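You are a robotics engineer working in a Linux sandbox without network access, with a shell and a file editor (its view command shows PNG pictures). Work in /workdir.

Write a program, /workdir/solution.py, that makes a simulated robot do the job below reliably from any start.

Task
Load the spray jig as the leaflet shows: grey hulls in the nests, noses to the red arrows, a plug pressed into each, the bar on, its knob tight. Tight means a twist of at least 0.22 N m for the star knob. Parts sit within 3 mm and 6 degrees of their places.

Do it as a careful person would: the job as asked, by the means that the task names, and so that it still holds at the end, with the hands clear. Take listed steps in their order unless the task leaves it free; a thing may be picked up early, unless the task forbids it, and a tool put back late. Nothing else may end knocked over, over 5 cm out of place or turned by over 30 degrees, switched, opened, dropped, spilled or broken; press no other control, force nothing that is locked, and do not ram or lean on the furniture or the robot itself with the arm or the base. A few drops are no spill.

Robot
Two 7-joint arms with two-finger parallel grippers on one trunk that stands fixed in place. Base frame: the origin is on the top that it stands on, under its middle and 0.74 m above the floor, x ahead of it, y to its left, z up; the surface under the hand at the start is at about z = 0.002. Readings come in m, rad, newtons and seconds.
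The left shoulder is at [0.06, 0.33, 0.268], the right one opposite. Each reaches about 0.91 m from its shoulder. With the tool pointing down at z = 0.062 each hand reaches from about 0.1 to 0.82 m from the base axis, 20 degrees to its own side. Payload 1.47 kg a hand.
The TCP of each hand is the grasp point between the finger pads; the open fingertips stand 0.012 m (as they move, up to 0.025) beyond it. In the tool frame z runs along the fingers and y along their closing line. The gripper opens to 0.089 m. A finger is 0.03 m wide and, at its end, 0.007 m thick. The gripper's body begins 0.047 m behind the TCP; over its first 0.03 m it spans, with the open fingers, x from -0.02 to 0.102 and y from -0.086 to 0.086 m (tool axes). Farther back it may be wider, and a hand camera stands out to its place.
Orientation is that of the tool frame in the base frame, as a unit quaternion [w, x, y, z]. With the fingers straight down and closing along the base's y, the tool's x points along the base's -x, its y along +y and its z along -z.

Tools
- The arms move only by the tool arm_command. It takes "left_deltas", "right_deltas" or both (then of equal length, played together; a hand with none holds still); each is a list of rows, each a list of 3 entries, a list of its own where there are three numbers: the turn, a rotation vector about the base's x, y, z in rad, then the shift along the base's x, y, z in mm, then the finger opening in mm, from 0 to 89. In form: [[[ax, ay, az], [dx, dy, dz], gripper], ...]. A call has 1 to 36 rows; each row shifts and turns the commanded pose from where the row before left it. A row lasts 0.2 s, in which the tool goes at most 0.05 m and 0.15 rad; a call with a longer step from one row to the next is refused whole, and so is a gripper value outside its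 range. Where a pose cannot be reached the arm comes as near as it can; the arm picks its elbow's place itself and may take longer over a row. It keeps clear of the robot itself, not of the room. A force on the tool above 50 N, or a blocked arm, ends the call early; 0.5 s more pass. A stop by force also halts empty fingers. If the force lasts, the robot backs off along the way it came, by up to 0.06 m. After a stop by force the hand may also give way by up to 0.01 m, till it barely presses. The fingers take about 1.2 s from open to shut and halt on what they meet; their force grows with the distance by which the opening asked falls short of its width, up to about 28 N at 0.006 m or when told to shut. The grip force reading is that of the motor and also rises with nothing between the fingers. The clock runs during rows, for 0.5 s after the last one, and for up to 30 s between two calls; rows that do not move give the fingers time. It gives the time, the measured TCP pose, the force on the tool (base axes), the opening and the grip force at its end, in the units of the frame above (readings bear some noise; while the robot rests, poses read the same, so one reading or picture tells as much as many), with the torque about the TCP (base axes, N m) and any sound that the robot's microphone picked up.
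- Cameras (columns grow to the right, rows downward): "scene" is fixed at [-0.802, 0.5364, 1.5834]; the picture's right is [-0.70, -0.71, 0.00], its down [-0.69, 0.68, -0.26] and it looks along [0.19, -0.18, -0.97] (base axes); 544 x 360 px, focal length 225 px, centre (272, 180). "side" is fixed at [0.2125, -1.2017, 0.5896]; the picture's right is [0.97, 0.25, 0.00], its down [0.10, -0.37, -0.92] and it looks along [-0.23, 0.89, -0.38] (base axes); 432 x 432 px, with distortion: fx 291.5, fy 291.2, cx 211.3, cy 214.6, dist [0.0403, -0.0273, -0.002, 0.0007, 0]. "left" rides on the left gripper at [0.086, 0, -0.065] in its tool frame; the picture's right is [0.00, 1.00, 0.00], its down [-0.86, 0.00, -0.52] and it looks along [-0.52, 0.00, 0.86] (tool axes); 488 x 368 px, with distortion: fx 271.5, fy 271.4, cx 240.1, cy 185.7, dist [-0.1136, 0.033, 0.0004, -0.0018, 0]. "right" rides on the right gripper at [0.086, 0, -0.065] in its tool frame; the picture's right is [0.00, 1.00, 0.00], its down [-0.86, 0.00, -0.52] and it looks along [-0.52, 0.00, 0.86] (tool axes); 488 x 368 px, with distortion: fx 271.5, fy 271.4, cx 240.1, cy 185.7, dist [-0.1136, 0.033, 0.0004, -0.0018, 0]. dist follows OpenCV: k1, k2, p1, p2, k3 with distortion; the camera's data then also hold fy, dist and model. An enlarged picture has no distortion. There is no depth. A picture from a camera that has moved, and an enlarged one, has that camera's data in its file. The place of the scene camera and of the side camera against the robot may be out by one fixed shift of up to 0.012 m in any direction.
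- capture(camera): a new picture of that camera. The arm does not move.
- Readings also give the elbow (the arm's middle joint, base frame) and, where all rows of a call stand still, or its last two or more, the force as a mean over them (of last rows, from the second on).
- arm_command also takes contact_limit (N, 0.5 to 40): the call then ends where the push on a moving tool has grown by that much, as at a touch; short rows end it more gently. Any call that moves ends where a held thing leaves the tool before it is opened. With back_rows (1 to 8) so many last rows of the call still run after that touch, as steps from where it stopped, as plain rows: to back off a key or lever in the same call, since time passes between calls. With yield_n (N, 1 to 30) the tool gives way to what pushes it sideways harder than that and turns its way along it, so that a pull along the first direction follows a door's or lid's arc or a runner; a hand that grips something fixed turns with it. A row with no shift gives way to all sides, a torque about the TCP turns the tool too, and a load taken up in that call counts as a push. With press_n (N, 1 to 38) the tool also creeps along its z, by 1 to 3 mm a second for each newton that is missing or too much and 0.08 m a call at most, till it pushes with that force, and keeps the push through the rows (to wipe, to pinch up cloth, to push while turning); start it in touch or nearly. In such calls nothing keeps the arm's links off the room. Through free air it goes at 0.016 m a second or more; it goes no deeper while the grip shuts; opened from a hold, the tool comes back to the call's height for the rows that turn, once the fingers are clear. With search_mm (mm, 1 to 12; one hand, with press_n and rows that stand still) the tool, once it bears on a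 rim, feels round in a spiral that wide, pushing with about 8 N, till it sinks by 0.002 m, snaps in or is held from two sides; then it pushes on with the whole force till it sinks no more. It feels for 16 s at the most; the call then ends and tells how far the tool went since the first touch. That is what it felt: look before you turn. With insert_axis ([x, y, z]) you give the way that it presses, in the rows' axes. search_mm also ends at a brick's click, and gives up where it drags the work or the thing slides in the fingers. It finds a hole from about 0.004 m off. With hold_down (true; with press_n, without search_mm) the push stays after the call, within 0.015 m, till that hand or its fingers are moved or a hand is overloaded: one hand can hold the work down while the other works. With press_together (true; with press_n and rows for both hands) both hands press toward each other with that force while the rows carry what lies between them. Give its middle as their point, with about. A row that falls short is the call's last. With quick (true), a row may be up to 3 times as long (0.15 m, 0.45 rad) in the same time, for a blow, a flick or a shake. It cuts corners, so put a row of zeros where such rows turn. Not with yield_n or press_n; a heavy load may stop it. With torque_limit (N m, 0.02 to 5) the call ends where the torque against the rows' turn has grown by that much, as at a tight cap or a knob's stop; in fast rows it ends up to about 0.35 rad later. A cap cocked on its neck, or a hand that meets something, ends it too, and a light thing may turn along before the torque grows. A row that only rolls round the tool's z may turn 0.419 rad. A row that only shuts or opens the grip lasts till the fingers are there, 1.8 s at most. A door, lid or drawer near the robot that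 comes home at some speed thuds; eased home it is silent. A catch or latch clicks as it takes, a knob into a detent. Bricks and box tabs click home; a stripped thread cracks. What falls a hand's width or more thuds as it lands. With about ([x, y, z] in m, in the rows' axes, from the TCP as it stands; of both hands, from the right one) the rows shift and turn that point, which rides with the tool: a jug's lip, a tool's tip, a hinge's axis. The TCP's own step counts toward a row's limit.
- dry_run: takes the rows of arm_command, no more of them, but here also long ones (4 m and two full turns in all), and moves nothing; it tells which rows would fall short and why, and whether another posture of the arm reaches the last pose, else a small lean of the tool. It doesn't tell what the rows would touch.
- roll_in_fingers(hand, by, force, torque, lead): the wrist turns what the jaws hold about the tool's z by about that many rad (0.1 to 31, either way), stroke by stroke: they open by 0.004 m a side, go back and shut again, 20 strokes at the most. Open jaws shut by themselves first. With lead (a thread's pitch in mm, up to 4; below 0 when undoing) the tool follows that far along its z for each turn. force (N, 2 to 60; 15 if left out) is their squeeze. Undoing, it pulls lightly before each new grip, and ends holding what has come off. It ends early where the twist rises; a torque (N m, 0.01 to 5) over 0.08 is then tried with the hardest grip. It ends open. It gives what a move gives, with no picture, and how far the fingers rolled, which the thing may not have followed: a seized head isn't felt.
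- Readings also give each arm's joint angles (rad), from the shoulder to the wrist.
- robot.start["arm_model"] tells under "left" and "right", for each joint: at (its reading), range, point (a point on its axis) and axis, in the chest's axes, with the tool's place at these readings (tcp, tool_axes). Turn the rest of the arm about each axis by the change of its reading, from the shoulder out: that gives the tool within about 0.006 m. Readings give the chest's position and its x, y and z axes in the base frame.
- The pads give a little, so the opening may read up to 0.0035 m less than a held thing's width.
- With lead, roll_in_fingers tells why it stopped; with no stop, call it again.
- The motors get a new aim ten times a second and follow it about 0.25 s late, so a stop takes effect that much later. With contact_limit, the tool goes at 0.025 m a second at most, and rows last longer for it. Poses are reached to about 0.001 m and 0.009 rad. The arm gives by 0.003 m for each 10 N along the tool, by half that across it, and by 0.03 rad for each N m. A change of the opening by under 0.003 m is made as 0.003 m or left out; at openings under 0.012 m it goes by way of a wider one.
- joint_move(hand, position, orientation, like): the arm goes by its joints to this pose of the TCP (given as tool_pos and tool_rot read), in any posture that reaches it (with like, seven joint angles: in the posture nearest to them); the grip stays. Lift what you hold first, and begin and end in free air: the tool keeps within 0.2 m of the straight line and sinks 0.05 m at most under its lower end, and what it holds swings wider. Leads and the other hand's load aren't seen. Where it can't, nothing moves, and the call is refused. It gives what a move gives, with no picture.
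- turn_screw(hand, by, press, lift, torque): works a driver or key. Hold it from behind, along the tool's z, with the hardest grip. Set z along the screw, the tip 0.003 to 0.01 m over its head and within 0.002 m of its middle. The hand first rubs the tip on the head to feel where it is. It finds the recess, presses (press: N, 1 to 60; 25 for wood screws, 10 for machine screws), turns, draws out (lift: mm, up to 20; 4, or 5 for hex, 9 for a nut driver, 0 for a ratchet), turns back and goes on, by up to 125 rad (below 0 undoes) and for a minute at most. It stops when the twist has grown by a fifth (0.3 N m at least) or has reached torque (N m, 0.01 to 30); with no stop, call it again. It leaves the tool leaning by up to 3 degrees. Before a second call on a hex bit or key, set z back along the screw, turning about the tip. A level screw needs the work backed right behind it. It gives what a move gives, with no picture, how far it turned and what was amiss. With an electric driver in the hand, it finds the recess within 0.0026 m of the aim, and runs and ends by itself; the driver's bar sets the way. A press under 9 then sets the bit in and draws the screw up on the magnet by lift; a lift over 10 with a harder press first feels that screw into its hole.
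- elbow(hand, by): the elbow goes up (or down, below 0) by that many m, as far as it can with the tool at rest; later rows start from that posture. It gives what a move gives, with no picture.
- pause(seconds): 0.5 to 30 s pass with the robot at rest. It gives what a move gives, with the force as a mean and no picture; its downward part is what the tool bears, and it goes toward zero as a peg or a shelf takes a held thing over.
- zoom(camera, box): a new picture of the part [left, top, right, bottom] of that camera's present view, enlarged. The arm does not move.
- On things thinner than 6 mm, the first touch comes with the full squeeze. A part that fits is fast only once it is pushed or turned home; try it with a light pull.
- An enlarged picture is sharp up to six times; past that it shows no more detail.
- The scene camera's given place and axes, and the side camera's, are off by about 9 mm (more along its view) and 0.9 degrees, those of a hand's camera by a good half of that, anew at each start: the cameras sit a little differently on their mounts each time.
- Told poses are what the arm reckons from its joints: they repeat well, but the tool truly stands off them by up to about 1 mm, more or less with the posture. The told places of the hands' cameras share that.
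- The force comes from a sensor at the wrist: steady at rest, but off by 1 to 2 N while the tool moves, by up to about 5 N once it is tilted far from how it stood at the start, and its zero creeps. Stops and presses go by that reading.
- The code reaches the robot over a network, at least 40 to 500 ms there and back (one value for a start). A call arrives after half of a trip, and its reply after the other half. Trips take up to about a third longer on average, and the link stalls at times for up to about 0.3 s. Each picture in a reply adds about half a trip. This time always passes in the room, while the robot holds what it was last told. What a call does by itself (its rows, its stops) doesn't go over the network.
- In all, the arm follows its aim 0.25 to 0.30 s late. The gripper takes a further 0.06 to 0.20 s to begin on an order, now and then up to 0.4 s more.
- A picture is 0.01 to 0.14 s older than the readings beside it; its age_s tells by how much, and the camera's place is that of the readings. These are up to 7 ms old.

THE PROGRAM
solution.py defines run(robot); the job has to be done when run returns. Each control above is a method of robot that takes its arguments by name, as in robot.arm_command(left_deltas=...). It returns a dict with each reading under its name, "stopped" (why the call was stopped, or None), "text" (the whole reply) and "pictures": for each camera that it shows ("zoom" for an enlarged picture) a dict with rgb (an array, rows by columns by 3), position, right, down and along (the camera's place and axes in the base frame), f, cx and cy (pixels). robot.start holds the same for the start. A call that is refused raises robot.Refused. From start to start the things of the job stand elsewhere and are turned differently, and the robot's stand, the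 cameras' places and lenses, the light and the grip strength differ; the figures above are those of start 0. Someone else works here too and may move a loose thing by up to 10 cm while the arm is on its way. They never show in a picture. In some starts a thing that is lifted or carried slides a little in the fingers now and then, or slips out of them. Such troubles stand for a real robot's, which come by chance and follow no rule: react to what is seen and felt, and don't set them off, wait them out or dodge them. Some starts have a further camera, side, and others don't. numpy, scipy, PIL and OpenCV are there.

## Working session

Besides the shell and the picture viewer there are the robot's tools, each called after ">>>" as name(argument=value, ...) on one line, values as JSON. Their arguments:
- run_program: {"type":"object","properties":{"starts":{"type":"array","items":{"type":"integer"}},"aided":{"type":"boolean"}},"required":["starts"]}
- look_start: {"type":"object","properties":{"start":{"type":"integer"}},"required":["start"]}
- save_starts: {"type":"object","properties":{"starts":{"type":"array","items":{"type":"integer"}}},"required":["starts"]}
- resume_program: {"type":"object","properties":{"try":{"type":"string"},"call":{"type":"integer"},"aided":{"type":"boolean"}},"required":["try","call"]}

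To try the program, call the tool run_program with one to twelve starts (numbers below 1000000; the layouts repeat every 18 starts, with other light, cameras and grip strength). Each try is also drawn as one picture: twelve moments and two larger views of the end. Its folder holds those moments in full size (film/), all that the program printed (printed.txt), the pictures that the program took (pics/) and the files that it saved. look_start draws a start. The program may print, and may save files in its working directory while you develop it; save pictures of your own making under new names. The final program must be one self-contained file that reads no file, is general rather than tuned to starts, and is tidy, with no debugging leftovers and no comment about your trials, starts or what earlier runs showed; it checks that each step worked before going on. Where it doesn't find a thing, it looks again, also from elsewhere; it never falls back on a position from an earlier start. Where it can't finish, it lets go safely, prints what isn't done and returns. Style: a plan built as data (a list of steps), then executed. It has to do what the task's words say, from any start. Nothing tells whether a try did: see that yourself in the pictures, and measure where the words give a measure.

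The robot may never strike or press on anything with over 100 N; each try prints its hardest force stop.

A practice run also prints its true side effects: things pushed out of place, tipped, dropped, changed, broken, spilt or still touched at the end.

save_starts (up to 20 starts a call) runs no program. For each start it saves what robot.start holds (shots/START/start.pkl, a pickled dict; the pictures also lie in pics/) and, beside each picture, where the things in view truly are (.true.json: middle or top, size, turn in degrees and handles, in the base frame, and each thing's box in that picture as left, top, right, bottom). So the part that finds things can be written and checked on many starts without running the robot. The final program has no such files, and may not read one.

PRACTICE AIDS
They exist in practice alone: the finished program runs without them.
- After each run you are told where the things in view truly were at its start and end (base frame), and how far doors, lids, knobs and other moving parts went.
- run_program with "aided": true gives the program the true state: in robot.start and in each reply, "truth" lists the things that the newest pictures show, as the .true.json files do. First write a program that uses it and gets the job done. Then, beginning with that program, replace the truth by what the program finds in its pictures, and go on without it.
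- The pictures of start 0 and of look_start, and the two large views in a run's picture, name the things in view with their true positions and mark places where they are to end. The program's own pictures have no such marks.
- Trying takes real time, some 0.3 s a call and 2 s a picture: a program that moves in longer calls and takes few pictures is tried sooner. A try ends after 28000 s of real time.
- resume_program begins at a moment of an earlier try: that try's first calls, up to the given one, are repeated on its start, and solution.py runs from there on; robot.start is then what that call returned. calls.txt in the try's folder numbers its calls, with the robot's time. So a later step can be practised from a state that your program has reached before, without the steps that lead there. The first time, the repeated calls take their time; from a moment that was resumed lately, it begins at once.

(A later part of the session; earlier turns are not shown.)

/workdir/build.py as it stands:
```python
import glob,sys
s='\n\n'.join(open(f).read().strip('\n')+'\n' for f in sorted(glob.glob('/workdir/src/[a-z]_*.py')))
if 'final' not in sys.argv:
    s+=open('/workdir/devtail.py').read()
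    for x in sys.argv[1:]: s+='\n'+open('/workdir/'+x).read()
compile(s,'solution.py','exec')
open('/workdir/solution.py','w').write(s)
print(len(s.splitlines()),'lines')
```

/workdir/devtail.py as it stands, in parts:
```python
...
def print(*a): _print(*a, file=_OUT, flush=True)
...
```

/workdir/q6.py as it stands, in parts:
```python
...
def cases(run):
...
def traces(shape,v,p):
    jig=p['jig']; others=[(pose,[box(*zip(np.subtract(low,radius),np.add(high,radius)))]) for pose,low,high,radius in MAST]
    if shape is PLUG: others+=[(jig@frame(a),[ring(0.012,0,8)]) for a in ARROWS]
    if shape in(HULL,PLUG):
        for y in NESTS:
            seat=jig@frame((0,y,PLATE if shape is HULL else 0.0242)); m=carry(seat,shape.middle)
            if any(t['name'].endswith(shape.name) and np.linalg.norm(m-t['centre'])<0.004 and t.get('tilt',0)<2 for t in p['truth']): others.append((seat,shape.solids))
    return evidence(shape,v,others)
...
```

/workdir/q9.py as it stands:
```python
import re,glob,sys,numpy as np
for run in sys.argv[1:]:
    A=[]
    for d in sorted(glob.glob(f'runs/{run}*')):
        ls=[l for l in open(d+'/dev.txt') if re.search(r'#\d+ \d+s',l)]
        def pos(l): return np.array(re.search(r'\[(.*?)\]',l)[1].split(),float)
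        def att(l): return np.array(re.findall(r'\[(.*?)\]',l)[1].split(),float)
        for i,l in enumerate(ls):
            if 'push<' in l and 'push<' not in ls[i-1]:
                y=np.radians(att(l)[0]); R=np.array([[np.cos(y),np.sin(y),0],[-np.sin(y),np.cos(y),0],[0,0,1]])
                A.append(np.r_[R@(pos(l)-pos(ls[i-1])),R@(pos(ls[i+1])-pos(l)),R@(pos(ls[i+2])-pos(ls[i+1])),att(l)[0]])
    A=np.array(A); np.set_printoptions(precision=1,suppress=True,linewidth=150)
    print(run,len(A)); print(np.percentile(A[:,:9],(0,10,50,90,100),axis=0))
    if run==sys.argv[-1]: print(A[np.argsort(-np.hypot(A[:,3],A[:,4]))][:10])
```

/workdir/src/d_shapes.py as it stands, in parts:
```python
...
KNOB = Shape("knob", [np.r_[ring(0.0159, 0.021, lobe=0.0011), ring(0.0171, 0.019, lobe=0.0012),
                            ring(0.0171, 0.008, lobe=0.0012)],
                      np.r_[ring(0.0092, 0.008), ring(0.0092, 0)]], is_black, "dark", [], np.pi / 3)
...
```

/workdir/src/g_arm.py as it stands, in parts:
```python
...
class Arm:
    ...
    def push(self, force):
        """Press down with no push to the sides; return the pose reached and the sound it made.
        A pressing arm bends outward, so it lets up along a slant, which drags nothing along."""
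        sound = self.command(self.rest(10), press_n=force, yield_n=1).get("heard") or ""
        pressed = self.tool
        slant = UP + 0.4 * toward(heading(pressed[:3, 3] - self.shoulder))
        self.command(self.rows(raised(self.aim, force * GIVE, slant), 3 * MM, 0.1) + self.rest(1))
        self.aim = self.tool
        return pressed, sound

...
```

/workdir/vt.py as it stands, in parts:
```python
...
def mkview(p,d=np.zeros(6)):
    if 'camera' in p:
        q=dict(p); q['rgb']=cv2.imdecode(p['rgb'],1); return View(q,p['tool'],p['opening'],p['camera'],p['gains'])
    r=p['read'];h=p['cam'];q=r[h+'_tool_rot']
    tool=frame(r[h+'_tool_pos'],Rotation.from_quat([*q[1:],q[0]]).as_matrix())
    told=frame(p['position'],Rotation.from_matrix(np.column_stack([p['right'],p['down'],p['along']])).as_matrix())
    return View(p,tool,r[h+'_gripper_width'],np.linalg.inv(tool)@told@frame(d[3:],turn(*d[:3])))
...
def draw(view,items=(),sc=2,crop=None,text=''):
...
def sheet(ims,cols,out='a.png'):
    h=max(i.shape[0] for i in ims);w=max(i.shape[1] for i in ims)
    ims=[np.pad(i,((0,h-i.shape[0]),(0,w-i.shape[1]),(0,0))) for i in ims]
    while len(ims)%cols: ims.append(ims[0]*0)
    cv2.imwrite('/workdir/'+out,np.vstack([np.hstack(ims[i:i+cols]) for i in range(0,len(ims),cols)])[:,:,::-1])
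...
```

>>> run_program(starts=[45,46,47,48], aided=true)

```text
start 45: the program ran to its end; ended at 531 s after 265 calls; force stops 0; side effects: none; picture: runs/036_start45/film.png
truly, at the start (base frame, m): primed hull middle [0.321, 0.483, 0.017], turned -77.0 degrees; primed hull middle [0.336, 0.403, 0.017], turned -82.0 degrees; primed hull middle [0.479, -0.179, 0.017], turned 92.0 degrees; primed hull middle [0.479, -0.261, 0.017], turned -92.0 degrees; clamp bar middle [0.478, 0.139, 0.008], turned -89.0 degrees; masking plug middle [0.203, 0.461, 0.015], turned -79.0 degrees; masking plug middle [0.219, 0.38, 0.015], turned -79.0 degrees; masking plug middle [0.359, -0.18, 0.015], turned -90.0 degrees; masking plug middle [0.359, -0.262, 0.015], turned -90.0 degrees; star knob middle [0.108, -0.02, 0.011], turned 122.0 degrees; leaflet middle [0.638, 0.142, 0.133], turned -89.0 degrees; blue kitting tray middle [0.434, -0.22, 0.007], turned -90.0 degrees; blue kitting tray middle [0.285, 0.434, 0.007], turned -79.0 degrees
truly, at the end (base frame, m): primed hull middle [0.369, 0.23, 0.021], turned -90.0 degrees; primed hull middle [0.37, 0.156, 0.021], turned -90.0 degrees; primed hull middle [0.369, 0.064, 0.021], turned -90.0 degrees; primed hull middle [0.369, -0.01, 0.021], turned -90.0 degrees; clamp bar middle [0.366, 0.11, 0.048], turned -90.0 degrees; masking plug middle [0.365, 0.064, 0.033], turned -30.0 degrees; star knob middle [0.365, 0.11, 0.065], turned 33.0 degrees; blue kitting tray middle [0.285, 0.435, 0.007], turned -79.0 degrees; blue kitting tray middle [0.434, -0.22, 0.007], turned -90.0 degrees; shipping label middle [0.259, -0.61, 0.075], turned -90.0 degrees; label feeder middle [0.285, -0.61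, 0.038], turned -90.0 degrees; green model box middle [0.074, -0.57, 0.021], turned -2.0 degrees
 END real 495s cpu 12s robot 531s calls 265 pics 88

start 46: the program ran to its end; ended at 654 s after 269 calls; force stops 0; side effects: none; picture: runs/036_start46/film.png
truly, at the start (base frame, m): primed hull middle [0.387, 0.362, 0.017], turned -72.0 degrees; primed hull middle [0.409, 0.283, 0.017], turned -77.0 degrees; primed hull middle [0.352, -0.315, 0.017], turned 97.0 degrees; primed hull middle [0.359, -0.397, 0.017], turned -87.0 degrees; clamp bar middle [0.484, -0.024, 0.008], turned -92.0 degrees; masking plug middle [0.271, 0.329, 0.015], turned -74.0 degrees; masking plug middle [0.294, 0.25, 0.015], turned -74.0 degrees; masking plug middle [0.233, -0.325, 0.015], turned -85.0 degrees; masking plug middle [0.24, -0.407, 0.015], turned -85.0 degrees; star knob middle [0.239, 0.006, 0.012], turned 32.0 degrees; leaflet middle [0.642, -0.041, 0.133], turned -91.0 degrees; blue kitting tray middle [0.311, -0.36, 0.007], turned -85.0 degrees; blue kitting tray middle [0.355, 0.31, 0.007], turned -74.0 degrees
truly, at the end (base frame, m): primed hull middle [0.369, 0.006, 0.021], turned -90.0 degrees; primed hull middle [0.369, 0.08, 0.021], turned -90.0 degrees; primed hull middle [0.369, -0.086, 0.021], turned -90.0 degrees; primed hull middle [0.37, -0.16, 0.021], turned -90.0 degrees; clamp bar middle [0.365, -0.041, 0.048], turned -90.0 degrees; masking plug middle [0.365, 0.006, 0.033], turned -139.0 degrees; masking plug middle [0.365, 0.08, 0.033], turned -74.0 degrees; masking plug middle [0.365, -0.086, 0.033], turned -55.0 degrees; masking plug middle [0.366, -0.16, 0.033], turned -26.0 degrees; star knob middle [0.365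, -0.04, 0.065], turned 32.0 degrees; blue kitting tray middle [0.354, 0.31, 0.007], turned -74.0 degrees; blue kitting tray middle [0.311, -0.36, 0.007], turned -85.0 degrees; shipping label middle [0.259, -0.76, 0.075], turned -90.0 degrees; label feeder middle [0.285, -0.76, 0.038], turned -90.0 degrees; green model box middle [0.074, -0.72, 0.021], turned -2.0 degrees
 END real 543s cpu 13s robot 653s calls 269 pics 89

start 47: the program ran to its end; ended at 569 s after 277 calls; force stops 0; side effects: none; picture: runs/036_start47/film.png
truly, at the start (base frame, m): primed hull middle [0.336, 0.397, 0.017], turned -105.0 degrees; primed hull middle [0.313, 0.319, 0.017], turned -110.0 degrees; primed hull middle [0.445, -0.335, 0.017], turned 70.0 degrees; primed hull middle [0.415, -0.411, 0.017], turned -114.0 degrees; clamp bar middle [0.501, 0.068, 0.008], turned -95.0 degrees; masking plug middle [0.334, -0.29, 0.015], turned -112.0 degrees; masking plug middle [0.303, -0.366, 0.015], turned -112.0 degrees; star knob middle [0.179, -0.23, 0.011], turned 5.0 degrees; blue kitting tray middle [0.388, -0.356, 0.007], turned -112.0 degrees; leaflet middle [0.648, 0.01, 0.133], turned -90.0 degrees; blue kitting tray middle [0.281, 0.371, 0.007], turned -107.0 degrees
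truly, at the end (base frame, m): primed hull middle [0.369, 0.13, 0.021], turned -90.0 degrees; primed hull middle [0.369, 0.056, 0.021], turned -90.0 degrees; primed hull middle [0.369, -0.036, 0.021], turned -90.0 degrees; primed hull middle [0.368, -0.11, 0.021], turned -90.0 degrees; clamp bar middle [0.365, 0.009, 0.048], turned -90.0 degrees; masking plug middle [0.365, -0.036, 0.033], turned -82.0 degrees; masking plug middle [0.364, -0.11, 0.033], turned -82.0 degrees; star knob middle [0.365, 0.01, 0.065], turned -90.0 degrees; blue kitting tray middle [0.388, -0.356, 0.007], turned -112.0 degrees; blue kitting tray middle [0.281, 0.371, 0.007], turned -107.0 degrees; shipping label middle [0.259, -0.71, 0.075], turned -90.0 degrees; label feeder middle [0.285, -0.71, 0.038], turned -90.0 degrees; green model box middle [0.074, -0.67, 0.021], turned -2.0 degrees
 END real 536s cpu 15s robot 569s calls 277 pics 91

start 48: the program ran to its end; ended at 651 s after 279 calls; force stops 0; side effects: none; picture: runs/036_start48/film.png
truly, at the start (base frame, m): primed hull middle [0.353, 0.381, 0.017], turned -68.0 degrees; primed hull middle [0.382, 0.304, 0.017], turned -73.0 degrees; primed hull middle [0.334, -0.384, 0.017], turned 69.0 degrees; primed hull middle [0.303, -0.46, 0.017], turned -115.0 degrees; clamp bar middle [0.468, -0.057, 0.008], turned -90.0 degrees; masking plug middle [0.241, 0.339, 0.015], turned -70.0 degrees; masking plug middle [0.269, 0.262, 0.015], turned -70.0 degrees; masking plug middle [0.224, -0.338, 0.015], turned -113.0 degrees; masking plug middle [0.192, -0.413, 0.015], turned -113.0 degrees; star knob middle [0.21, -0.09, 0.011], turned -47.0 degrees; leaflet middle [0.637, -0.057, 0.133], turned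 -89.0 degrees; blue kitting tray middle [0.277, -0.404, 0.007], turned -113.0 degrees; blue kitting tray middle [0.325, 0.327, 0.007], turned -70.0 degrees
truly, at the end (base frame, m): primed hull middle [0.369, 0.006, 0.021], turned -90.0 degrees; primed hull middle [0.368, 0.08, 0.021], turned -90.0 degrees; primed hull middle [0.369, -0.086, 0.021], turned -90.0 degrees; primed hull middle [0.37, -0.16, 0.021], turned -90.0 degrees; clamp bar middle [0.365, -0.039, 0.048], turned -90.0 degrees; masking plug middle [0.365, 0.006, 0.033], turned -129.0 degrees; masking plug middle [0.366, -0.16, 0.033], turned -100.0 degrees; masking plug middle [0.364, 0.08, 0.033], turned -52.0 degrees; masking plug middle [0.365, -0.086, 0.033], turned -52.0 degrees; star knob middle [0.365, -0.04, 0.065], turned 102.0 degrees; blue kitting tray middle [0.325, 0.327, 0.007], turned -70.0 degrees; blue kitting tray middle [0.277, -0.404, 0.007], turned -113.0 degrees; shipping label middle [0.259, -0.76, 0.075], turned -90.0 degrees; label feeder middle [0.285, -0.76, 0.038], turned -90.0 degrees; green model box middle [0.074, -0.72, 0.021], turned -2.0 degrees
 END real 609s cpu 14s robot 651s calls 279 pics 92
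```

```bash
cd /workdir && ./S 036; python3 q9.py 036 | head -7; grep -h "fit centre_hull" runs/036*/dev.txt | sed -E 's/ +/ /g; s/yaw.*moved//' | cut -c1-150; W=170 ./L 036_start45 | grep -A12 "Done: plug in hull 1"
```

```text
== runs/036_start45  END real 495s cpu 12s robot 531s calls 265 pics 88
   SLID 1
== runs/036_start46  END real 543s cpu 13s robot 653s calls 269 pics 89
   SLID 2
== runs/036_start47  END real 536s cpu 15s robot 569s calls 277 pics 91
hull in nest 4: the hull is not where it was seen
knob tight: the left arm can't get there
   SLID 2
== runs/036_start48  END real 609s cpu 14s robot 651s calls 279 pics 92
   SLID 2
036 16
[[-1.7 -0.3 -1.7  0.2 -0.3  0.2 -0.9 -0.8 32.8]
 [-1.5 -0.2 -1.5  0.5 -0.2  0.3 -0.3 -0.4 34.2]
 [-0.9  0.1 -1.4  1.5 -0.1  1.   0.  -0.  35.5]
 [-0.   0.4 -1.1  1.9  0.1  1.3  0.9  0.2 36.2]
 [ 0.1  0.5 -1.   2.   0.2  2.2  1.5  0.5 36.5]]
[[  -1.     0.2   -1.3    2.    -0.2    1.    -0.1   -0.1   36.   138.1]
 fit centre_hull plug x1 [365.1 229.3 24.3]  [ 0.8 -0.5 0. ] agree [0.96] | true [0.365, 0.23, 0.033] yaw -139.0 tilt 0 err [ 0.1 -0.7 0.3]
 fit centre_hull plug x1 [365.4 155.4 24.3]  [ 1.1 -0.4 0. ] agree [0.98] | true [0.366, 0.156, 0.033] yaw -139.0 tilt 0 err [-0.6 -0.6 0.3]
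 fit centre_hull plug x1 [364.6 63.9 24.3]  [0.3 0.1 0. ] agree [0.96] | true [0.365, 0.064, 0.033] yaw -30.0 tilt 0 err [-0.4 -0.1 0.3]
 fit centre_hull plug x1 [365.7 -10.5 24.3]  [ 1.4 -0.2 0. ] agree [1.0] | true [0.366, -0.01, 0.033] yaw -63.0 tilt 0 err [-0.3 -0.5 0.3]
 fit centre_hull plug x1 [364.4 -10.1 24.3]  [0.1 0.1 0. ] agree [0.98] | true [0.365, -0.01, 0.033] yaw -63.0 tilt 0 err [-0.6 -0.1 0.3]
 fit centre_hull plug x1 [365.0 80.0 23.2]  [-0.7 0.5 0. ] agree [0.96] | true [0.365, 0.08, 0.033] yaw -74.0 tilt 0 err [-0. 0. -0.8]
 fit centre_hull plug x1 [364.5 6.5 23.2]  [-1.3 1. 0. ] agree [0.99] | true [0.363, 0.006, 0.033] yaw -139.0 tilt 0 err [ 1.5 0.5 -0.8]
 fit centre_hull plug x1 [365.3 6.2 23.2]  [-0.6 0.7 0. ] agree [0.98] | true [0.365, 0.006, 0.033] yaw -139.0 tilt 0 err [ 0.3 0.2 -0.8]
 fit centre_hull plug x1 [365.4 -86.1 23.2]  [-0.6 0.3 0. ] agree [1.0] | true [0.365, -0.086, 0.033] yaw -55.0 tilt 0 err [ 0.4 -0.1 -0.8]
 fit centre_hull plug x1 [367.1 -160.2 23.2]  [0.8 0.2 0. ] agree [0.99] | true [0.366, -0.16, 0.033] yaw -26.0 tilt 0 err [ 1.1 -0.2 -0.8]
 fit centre_hull plug x1 [363.4 130.1 24.1]  [-0.3 0.3 0. ] agree [1.0] | true [0.365, 0.13, 0.033] yaw -137.0 tilt 0 err [-1.6 0.1 0.1]
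 fit centre_hull plug x1 [363.2 57.0 24.1]  [-0.5 1.2 0. ] agree [1.0] | true [0.365, 0.056, 0.033] yaw -175.0 tilt 0 err [-1.8 1. 0.1]
 fit centre_hull plug x1 [363.5 -35.8 24.1]  [-0. 0.3 0. ] agree [1.0] | true [0.365, -0.036, 0.033] yaw -82.0 tilt 0 err [-1.5 0.2 0.1]
 fit centre_hull plug x1 [363.3 -109.6 24.1]  [-0.2 0.5 0. ] agree [1.0] | true [0.364, -0.11, 0.033] yaw -82.0 tilt 0 err [-0.7 0.4 0.1]
 fit centre_hull plug x1 [365.8 79.4 24.0]  [ 1.9 -0.7 0. ] agree [1.0] | true [0.365, 0.08, 0.033] yaw -52.0 tilt 0 err [ 0.8 -0.6 0. ]
 fit centre_hull plug x1 [364.1 79.6 24.0]  [ 0.2 -0.5 0. ] agree [0.99] | true [0.364, 0.08, 0.033] yaw -52.0 tilt 0 err [ 0.1 -0.4 0. ]
 fit centre_hull plug x1 [365.7 4.4 24.0]  [ 1.4 -1.7 0. ] agree [1.0] | true [0.366, 0.006, 0.033] yaw -129.0 tilt 0 err [-0.3 -1.6 0. ]
 fit centre_hull plug x1 [364.9 5.2 24.0]  [ 0.5 -0.9 0. ] agree [1.0] | true [0.365, 0.006, 0.033] yaw -129.0 tilt 0 err [-0.1 -0.8 0. ]
 fit centre_hull plug x1 [365.4 -86.8 24.0]  [ 0.4 -0.9 0. ] agree [1.0] | true [0.365, -0.086, 0.033] yaw -52.0 tilt 0 err [ 0.4 -0.8 0. ]
 fit centre_hull plug x1 [365.7 -161.1 24.0]  [ 0.3 -1.2 0. ] agree [1.0] | true [0.366, -0.16, 0.033] yaw -100.0 tilt 0 err [-0.3 -1.1 0. ]
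Done: plug in hull 1
 #205 284s l set_fingers<centre_hull<achieve [365.1 229.8 102.3] [162.1 -0.8 0. ] F[0.3, 0.1, -0.3] w41.7 
 #206 286s l swing<travel<centre_hull<achieve [364.6 229.5 102. ] [90.1 0.1 0.1] F[0.2, -0.1, -0.3] w41.7 
 #207 pic68 l look<centre_hull<achieve 
 fit centre_hull plug x1 [365.1 229.3 24.3] yaw 180.0 moved [0.8 -0.5 0. ] agree [0.96] | true [0.365, 0.23, 0.033] yaw -139.0 tilt 0 err [0.1 -0.7 0.3]
Done: hull 1 centred
 #208 287s l swing<travel<centre_hull<achieve [364.1 155.3 101.5] [90.2 -0.1 0.1] F[0.4, 0.2, 0.2] w41.7 
 #209 pic69 l look<centre_hull<achieve 
 fit centre_hull plug x1 [365.4 155.4 24.3] yaw 180.0 moved [1.1 -0.4 0. ] agree [0.98] | true [0.366, 0.156, 0.033] yaw -139.0 tilt 0 err [-0.6 -0.6 0.3]
Done: hull 2 centred
 #210 289s l swing<travel<centre_hull<achieve [363.9 64.3 101.3] [90.2 0.1 0.1] F[-0.1, 0.4, -0.5] w41.7 
 #211 pic70 l look<centre_hull<achieve 
 fit centre_hull plug x1 [364.6 63.9 24.3] yaw 180.0 moved [0.3 0.1 0. ] agree [0.96] | true [0.365, 0.064, 0.033] yaw -30.0 tilt 0 err [-0.4 -0.1 0.3]
```

```bash
cd /workdir && sed -i 's/slant = UP + 0.4 \* toward/slant = UP + 0.47 * toward/' src/g_arm.py; W=200 ./L 036_start47 | grep -B22 -A16 "can't get there"
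```

```text
 #233 335s l swing<travel<insert<load [362.9 10.1 105.5] [89.5 0.2 -0. ] F[0.3, -0.1, -1.9] w19.9 
 #234 pic80 l look<regard<insert<load HELD bar [0. -1.1 21.5] tilt 0 dyaw 90
 fit regard bar x1 [362.3 10.6 77.4] yaw -90.0 up(0.1,-0.3,1.00) moved [-0.6 0.2 -0.2] agree [0.9] | true [0.364, 0.01, 0.084] yaw -90.0 tilt 0 err [-1.7 0.5 -0.6]
 #235 336s l feel<sink<touch_down<insert [363.2 9.4 96.9] [89.8 -0.1 0.1] F[0.0, -0.3, -1.8] w19.9 
 #236 340s l feel<touch_down<insert<load [364.3 9.5 70.7] [89.8 -0.1 0.1] F[0.1, -0.2, -2.1] w19.9 TOUCH 
 #237 pic81 l look<regard<touch_down<insert HELD bar [0.5 -0.7 21.7] tilt 0 dyaw 90
 fit regard bar x1 [363.7 9.9 42.3] yaw -90.1 up(0.1,-0.3,1.00) moved [-0.6 0.2 -0.4] agree [0.78] | true [0.365, 0.009, 0.049] yaw -90.0 tilt 0 err [-1.3 0.9 -0.7]
 #238 341s l set_fingers<release<lay_bar<achieve [364.4 9.4 70.9] [90.4 -0.1 0.1] F[0.0, -0.2, 0.1] w30.8 
 #239 343s l follow<rise_or_fall<rise<release [363.9 9.5 102.1] [90.4 -0.1 0.1] F[0.3, -0.6, 0.0] w30.8 
 #240 pic82 l look<lay_bar<achieve 
Done: bar on its posts
 #241 347s l swing<travel<look_at<overlook [158.6 18.1 258.6] [175.5 23. -0.1] F[-0.9, 0.3, 0.6] w30.8 
 #242 pic83 l look<look_at<overlook<lookouts 
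 sight knob [178.5 -226.0 3.2] yaw 9.0 agree 0.97 | true [0.179, -0.23, 0.011] yaw 5.0 tilt 0 err [-0.5 4. 2.7]
 sight knob [-59.2 94.4 3.5] yaw 40.4 agree 0.60 | true [0.179, -0.23, 0.011] yaw 5.0 tilt 0 err [-238.2 324.4 3. ]
 CHOOSE left [178.5 -226.0 3.2] yaw 9.0 cost 0.0 att [129. 0. 0.] w 34+16 cpu 0.2
 #243 349s l set_fingers<pick<load<screw_knob [158.7 18. 258.4] [175.5 23. -0.2] F[-0.8, 0.2, 0.5] w49.5 
 #244 joint_move REFUSED it found no way there; nothing moved
 #245 351s l swing<travel<pick<load [329.7 180.2 100.5] [151. -0.3 0.1] F[0.5, -0.4, 0.5] w49.5 
 #246 joint_move REFUSED it found no way there; nothing moved
 #247 353s l follow<rise_or_fall<travel<pick [330.1 180.1 121.1] [151. -0.1 0. ] F[0.2, -0.2, 0.3] w49.5 
 #248 joint_move REFUSED it found no way there; nothing moved
knob tight: the left arm can't get there
 #249 355s l swing<travel<park<use [349.9 440.5 250.6] [-159.3 0.3 0.4] F[0.0, -0.2, 0.4] w49.5 
 #250 359s r swing<travel<look_at<overlook [192.4 -280.7 238.7] [-78.8 22.8 0.1] F[-0.1, 0.2, -0.1] w0.0 
 #251 pic84 r look<look_at<overlook<lookouts 
 sight knob [178.8 -229.7 3.1] yaw 4.3 agree 1.00 | true [0.179, -0.23, 0.011] yaw 5.0 tilt 0 err [-0.2 0.3 2.6]
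 CHOOSE left [178.8 -229.7 3.1] yaw 4.3 cost 0.0 att [-176. 0. 0.] w 34+16 cpu 0.5
 #252 363s r swing<travel<park<use [350.4 -420.3 249.8] [162.6 -0.2 0.1] F[-0.3, -0.1, -0.2] w0.0 
 #253 366s l swing<travel<pick<load [178.6 -230.1 100.7] [-175.6 0. -0.1] F[0.4, -0.5, -0.1] w49.5 
 #254 pic85 l look<pick<load<screw_knob 
 fit track knob x1 [180.3 -229.5 2.6] yaw 4.9 moved [1.5 0.2 -0.4] agree [0.78] | true [0.179, -0.23, 0.011] yaw 5.0 tilt 0 err [1.3 0.5 2.1]
 fit track knob x1 [180.1 -229.5 2.4] yaw 5.0 moved [-0.1 0. -0.2] agree [0.8] | true [0.179, -0.23, 0.011] yaw 5.0 tilt 0 err [1.1 0.5 1.9]
 fit track knob x1 [180.1 -229.5 2.4] yaw 5.0 moved [-0.1 0. -0.2] agree [0.8] | true [0.179, -0.23, 0.011] yaw 5.0 tilt 0 err [1.1 0.5 1.9]
 #255 369s l feel<sink<pick<load [179.6 -229.2 59.8] [-175.1 -0.1 0.1] F[0.0, -0.3, 0.2] w49.5 
 #256 pic86 l look<pick<load<screw_knob 
 fit track knob x1 [179.5 -229.7 1.9] yaw 5.2 moved [-0.6 -0.2 -0.6] agree [0.8] | true [0.179, -0.23, 0.011] yaw 5.0 tilt 0 err [0.5 0.3 1.4]
 fit track knob x2 [179.8 -229.6 2.0] yaw 5.2 moved [-0.3 -0.1 -0.4] agree [0.81, 0.78] | true [0.179, -0.23, 0.011] yaw 5.0 tilt 0 err [0.8 0.4 1.5]
 #257 371s l feel<sink<pick<load [179.9 -229.4 34.4] [-175.1 -0.1 -0. ] F[0.1, -0.3, 0.3] w49.5 
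```

```bash
cd /workdir && for d in runs/02[6-9]* runs/03[0-26]*; do [ -f $d/dev.txt ] && echo "$(basename $d) $(grep -h 'slipped out' $d/dev.txt | sed -E 's/.*the (\w+) slipped.*/\1/' | tr '\n' ' ')"; done | awk 'NF>1' ; ls -d runs/02[6-9]* runs/03[0-26]* | wc -l; cat q6.py; W=190 ./L 034_start13 | grep -A16 "DROP knob" | grep -v "^ #"
```

```text
028_start32 hull 
028_start35 hull hull hull 
028_start36 hull hull 
028_start37 hull hull hull 
030_start30 bar 
031_start37 hull 
032_start38 knob 
39
# replay the resolves of drop runs offline
from vt import *
import re,sys,os
def cases(run):
    L=LOG(run); last=None; out=[]
    for line in open(glob.glob(f'runs/{run}*/dev.txt')[0]):
        m=re.search(r'pic(\d+) . (\S+)',line)
        if m:
            if 'overlook' in m[2]: first=int(m[1]); ks=[]
            elif 'examine' in m[2]: ks.append(int(m[1]))
        m=re.search(r'RESOLVE (\w+) x(\d) rough \[(.*?)\]',line)
        if m:
            shape={'hull':HULL,'plug':PLUG,'bar':BAR,'knob':KNOB}[m[1]]
            out.append((shape,[first]+ks,np.array(m[3].split(),float)*MM,L)); ks=[]
    return out
def traces(shape,v,p):
    jig=p['jig']; others=[(pose,[box(*zip(np.subtract(low,radius),np.add(high,radius)))]) for pose,low,high,radius in MAST]
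    if shape is PLUG: others+=[(jig@frame(a),[ring(0.012,0,8)]) for a in ARROWS]
    if shape in(HULL,PLUG):
        for y in NESTS:
            seat=jig@frame((0,y,PLATE if shape is HULL else 0.0242)); m=carry(seat,shape.middle)
            if any(t['name'].endswith(shape.name) and np.linalg.norm(m-t['centre'])<0.004 and t.get('tilt',0)<2 for t in p['truth']): others.append((seat,shape.solids))
    return evidence(shape,v,others)
def band(shape,pose,views,images):
    s=a=0
    for v,im in zip(views,images):
        m=v.cover(pose,shape.solids); b=cv2.dilate(m,disc(17))-cv2.dilate(m,disc(7)); s+=im[b>0].sum(); a+=(im[b>0]!=0).sum()
    return s/max(a,1)
if __name__=='__main__':
  for run in sys.argv[2:]:
    seen=set()
    for shape,ks,mid,L in cases(run):
        if shape.name not in sys.argv[1] or len(ks)<2: continue
        key=tuple((mid/0.01).round())
        if key in seen: continue
        seen.add(key)
        views=[mkview(L[k]) for k in ks]; ims=[traces(shape,v,L[k]) for v,k in zip(views,ks)]
        bl=[r for c,r in spot_blobs(shape,views[0],ims[0])]
        if not bl: print('noblob'); continue
        rough=min(bl,key=lambda r:apart(carry(r,shape.middle),mid))
        pose=resolve(shape,rough,views,ims)
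        T=[t for k in ks for t in L[k]['truth'] if t['name'].endswith(shape.name)]
        if pose is None: print(run,ks,shape.name,'None',(mid*1000).round(),min([round(apart(t['centre'],mid)*1000) for t in T] or [999])); continue
        m=carry(pose,shape.middle); t=min(T,key=lambda t:np.linalg.norm(m-t['centre'])) if T else dict(centre=np.zeros(3))
        h,a=tally(shape,pose,views,ims)
        print(run,ks,shape.name,'err',round(np.linalg.norm(m-t['centre'])*1000),'tilt',round(tilt(pose)/DEG),t.get('tilt'),'fill',round(h/a,2),'band',round(band(shape,pose,views,ims),2))
DROP knob 1.0 [0.358 0.159 0.095]
knob tight: the knob slipped out of the fingers
 RESOLVE knob x3 rough [329. 160. 18.] -> None cpu 3
 RESOLVE knob x3 rough [341. 260. 18.] -> None cpu 3
```

```bash
cd /workdir && cat > z.py <<'EOF'
from q6 import *
cs=[c for c in cases('034_start13') if c[0] is KNOB]
print([(c[1],(c[2]*1000).round()) for c in cs][:8])
shape,ks,mid,L=cs[0]
views=[mkview(L[k]) for k in ks]; ims=[traces(shape,v,L[k]) for v,k in zip(views,ks)]
print([t for t in L[ks[1]]['truth'] if t['name'].endswith('knob')])
out=[]
for v,im in zip(views,ims):
    out.append(draw(v,sc=3,crop=(mid,330)))
for v,im in zip(views,ims):
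    v2=mkview(L[ks[views.index(v)]]); v2.rgb=np.repeat((im[...,None]+1)*127,3,axis=2); out.append(draw(v2,sc=3,crop=(mid,330)))
sheet(out,3)
EOF
python3 z.py
```

```text
[([121, 122, 123], array([329., 160.,  18.])), ([121, 124, 125], array([341., 260.,  18.])), ([121, 126, 127], array([393.,  62.,  18.])), ([129, 130, 131], array([383., 184.,  18.])), ([129, 132, 133], array([383., 134.,  18.])), ([134, 135, 136], array([350., 230.,  18.])), ([134, 137, 138], array([350., 302.,  18.])), ([140, 141, 142], array([339.,  88.,  18.]))]
[{'name': 'star knob', 'centre': [0.33, 0.159, 0.026], 'size': [0.037, 0.032, 0.021], 'yaw': -110.0, 'tilt': 90, 'foot_top_z': [0.01, 0.042]}]
```

View /workdir/a.png

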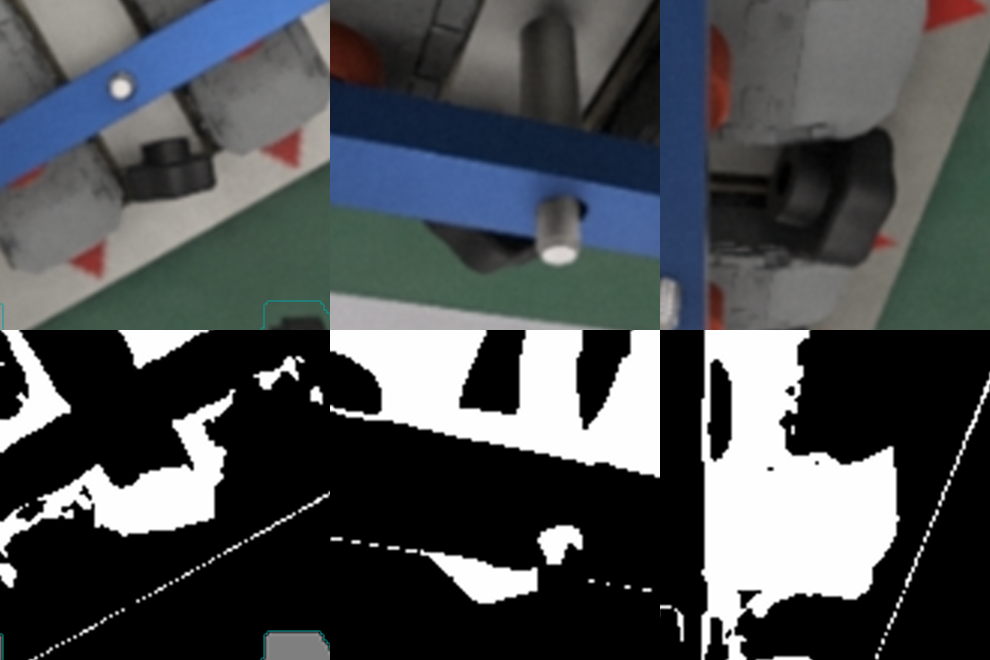

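```bash
cd /workdir && python3 build.py
```

```text
1797 lines
```

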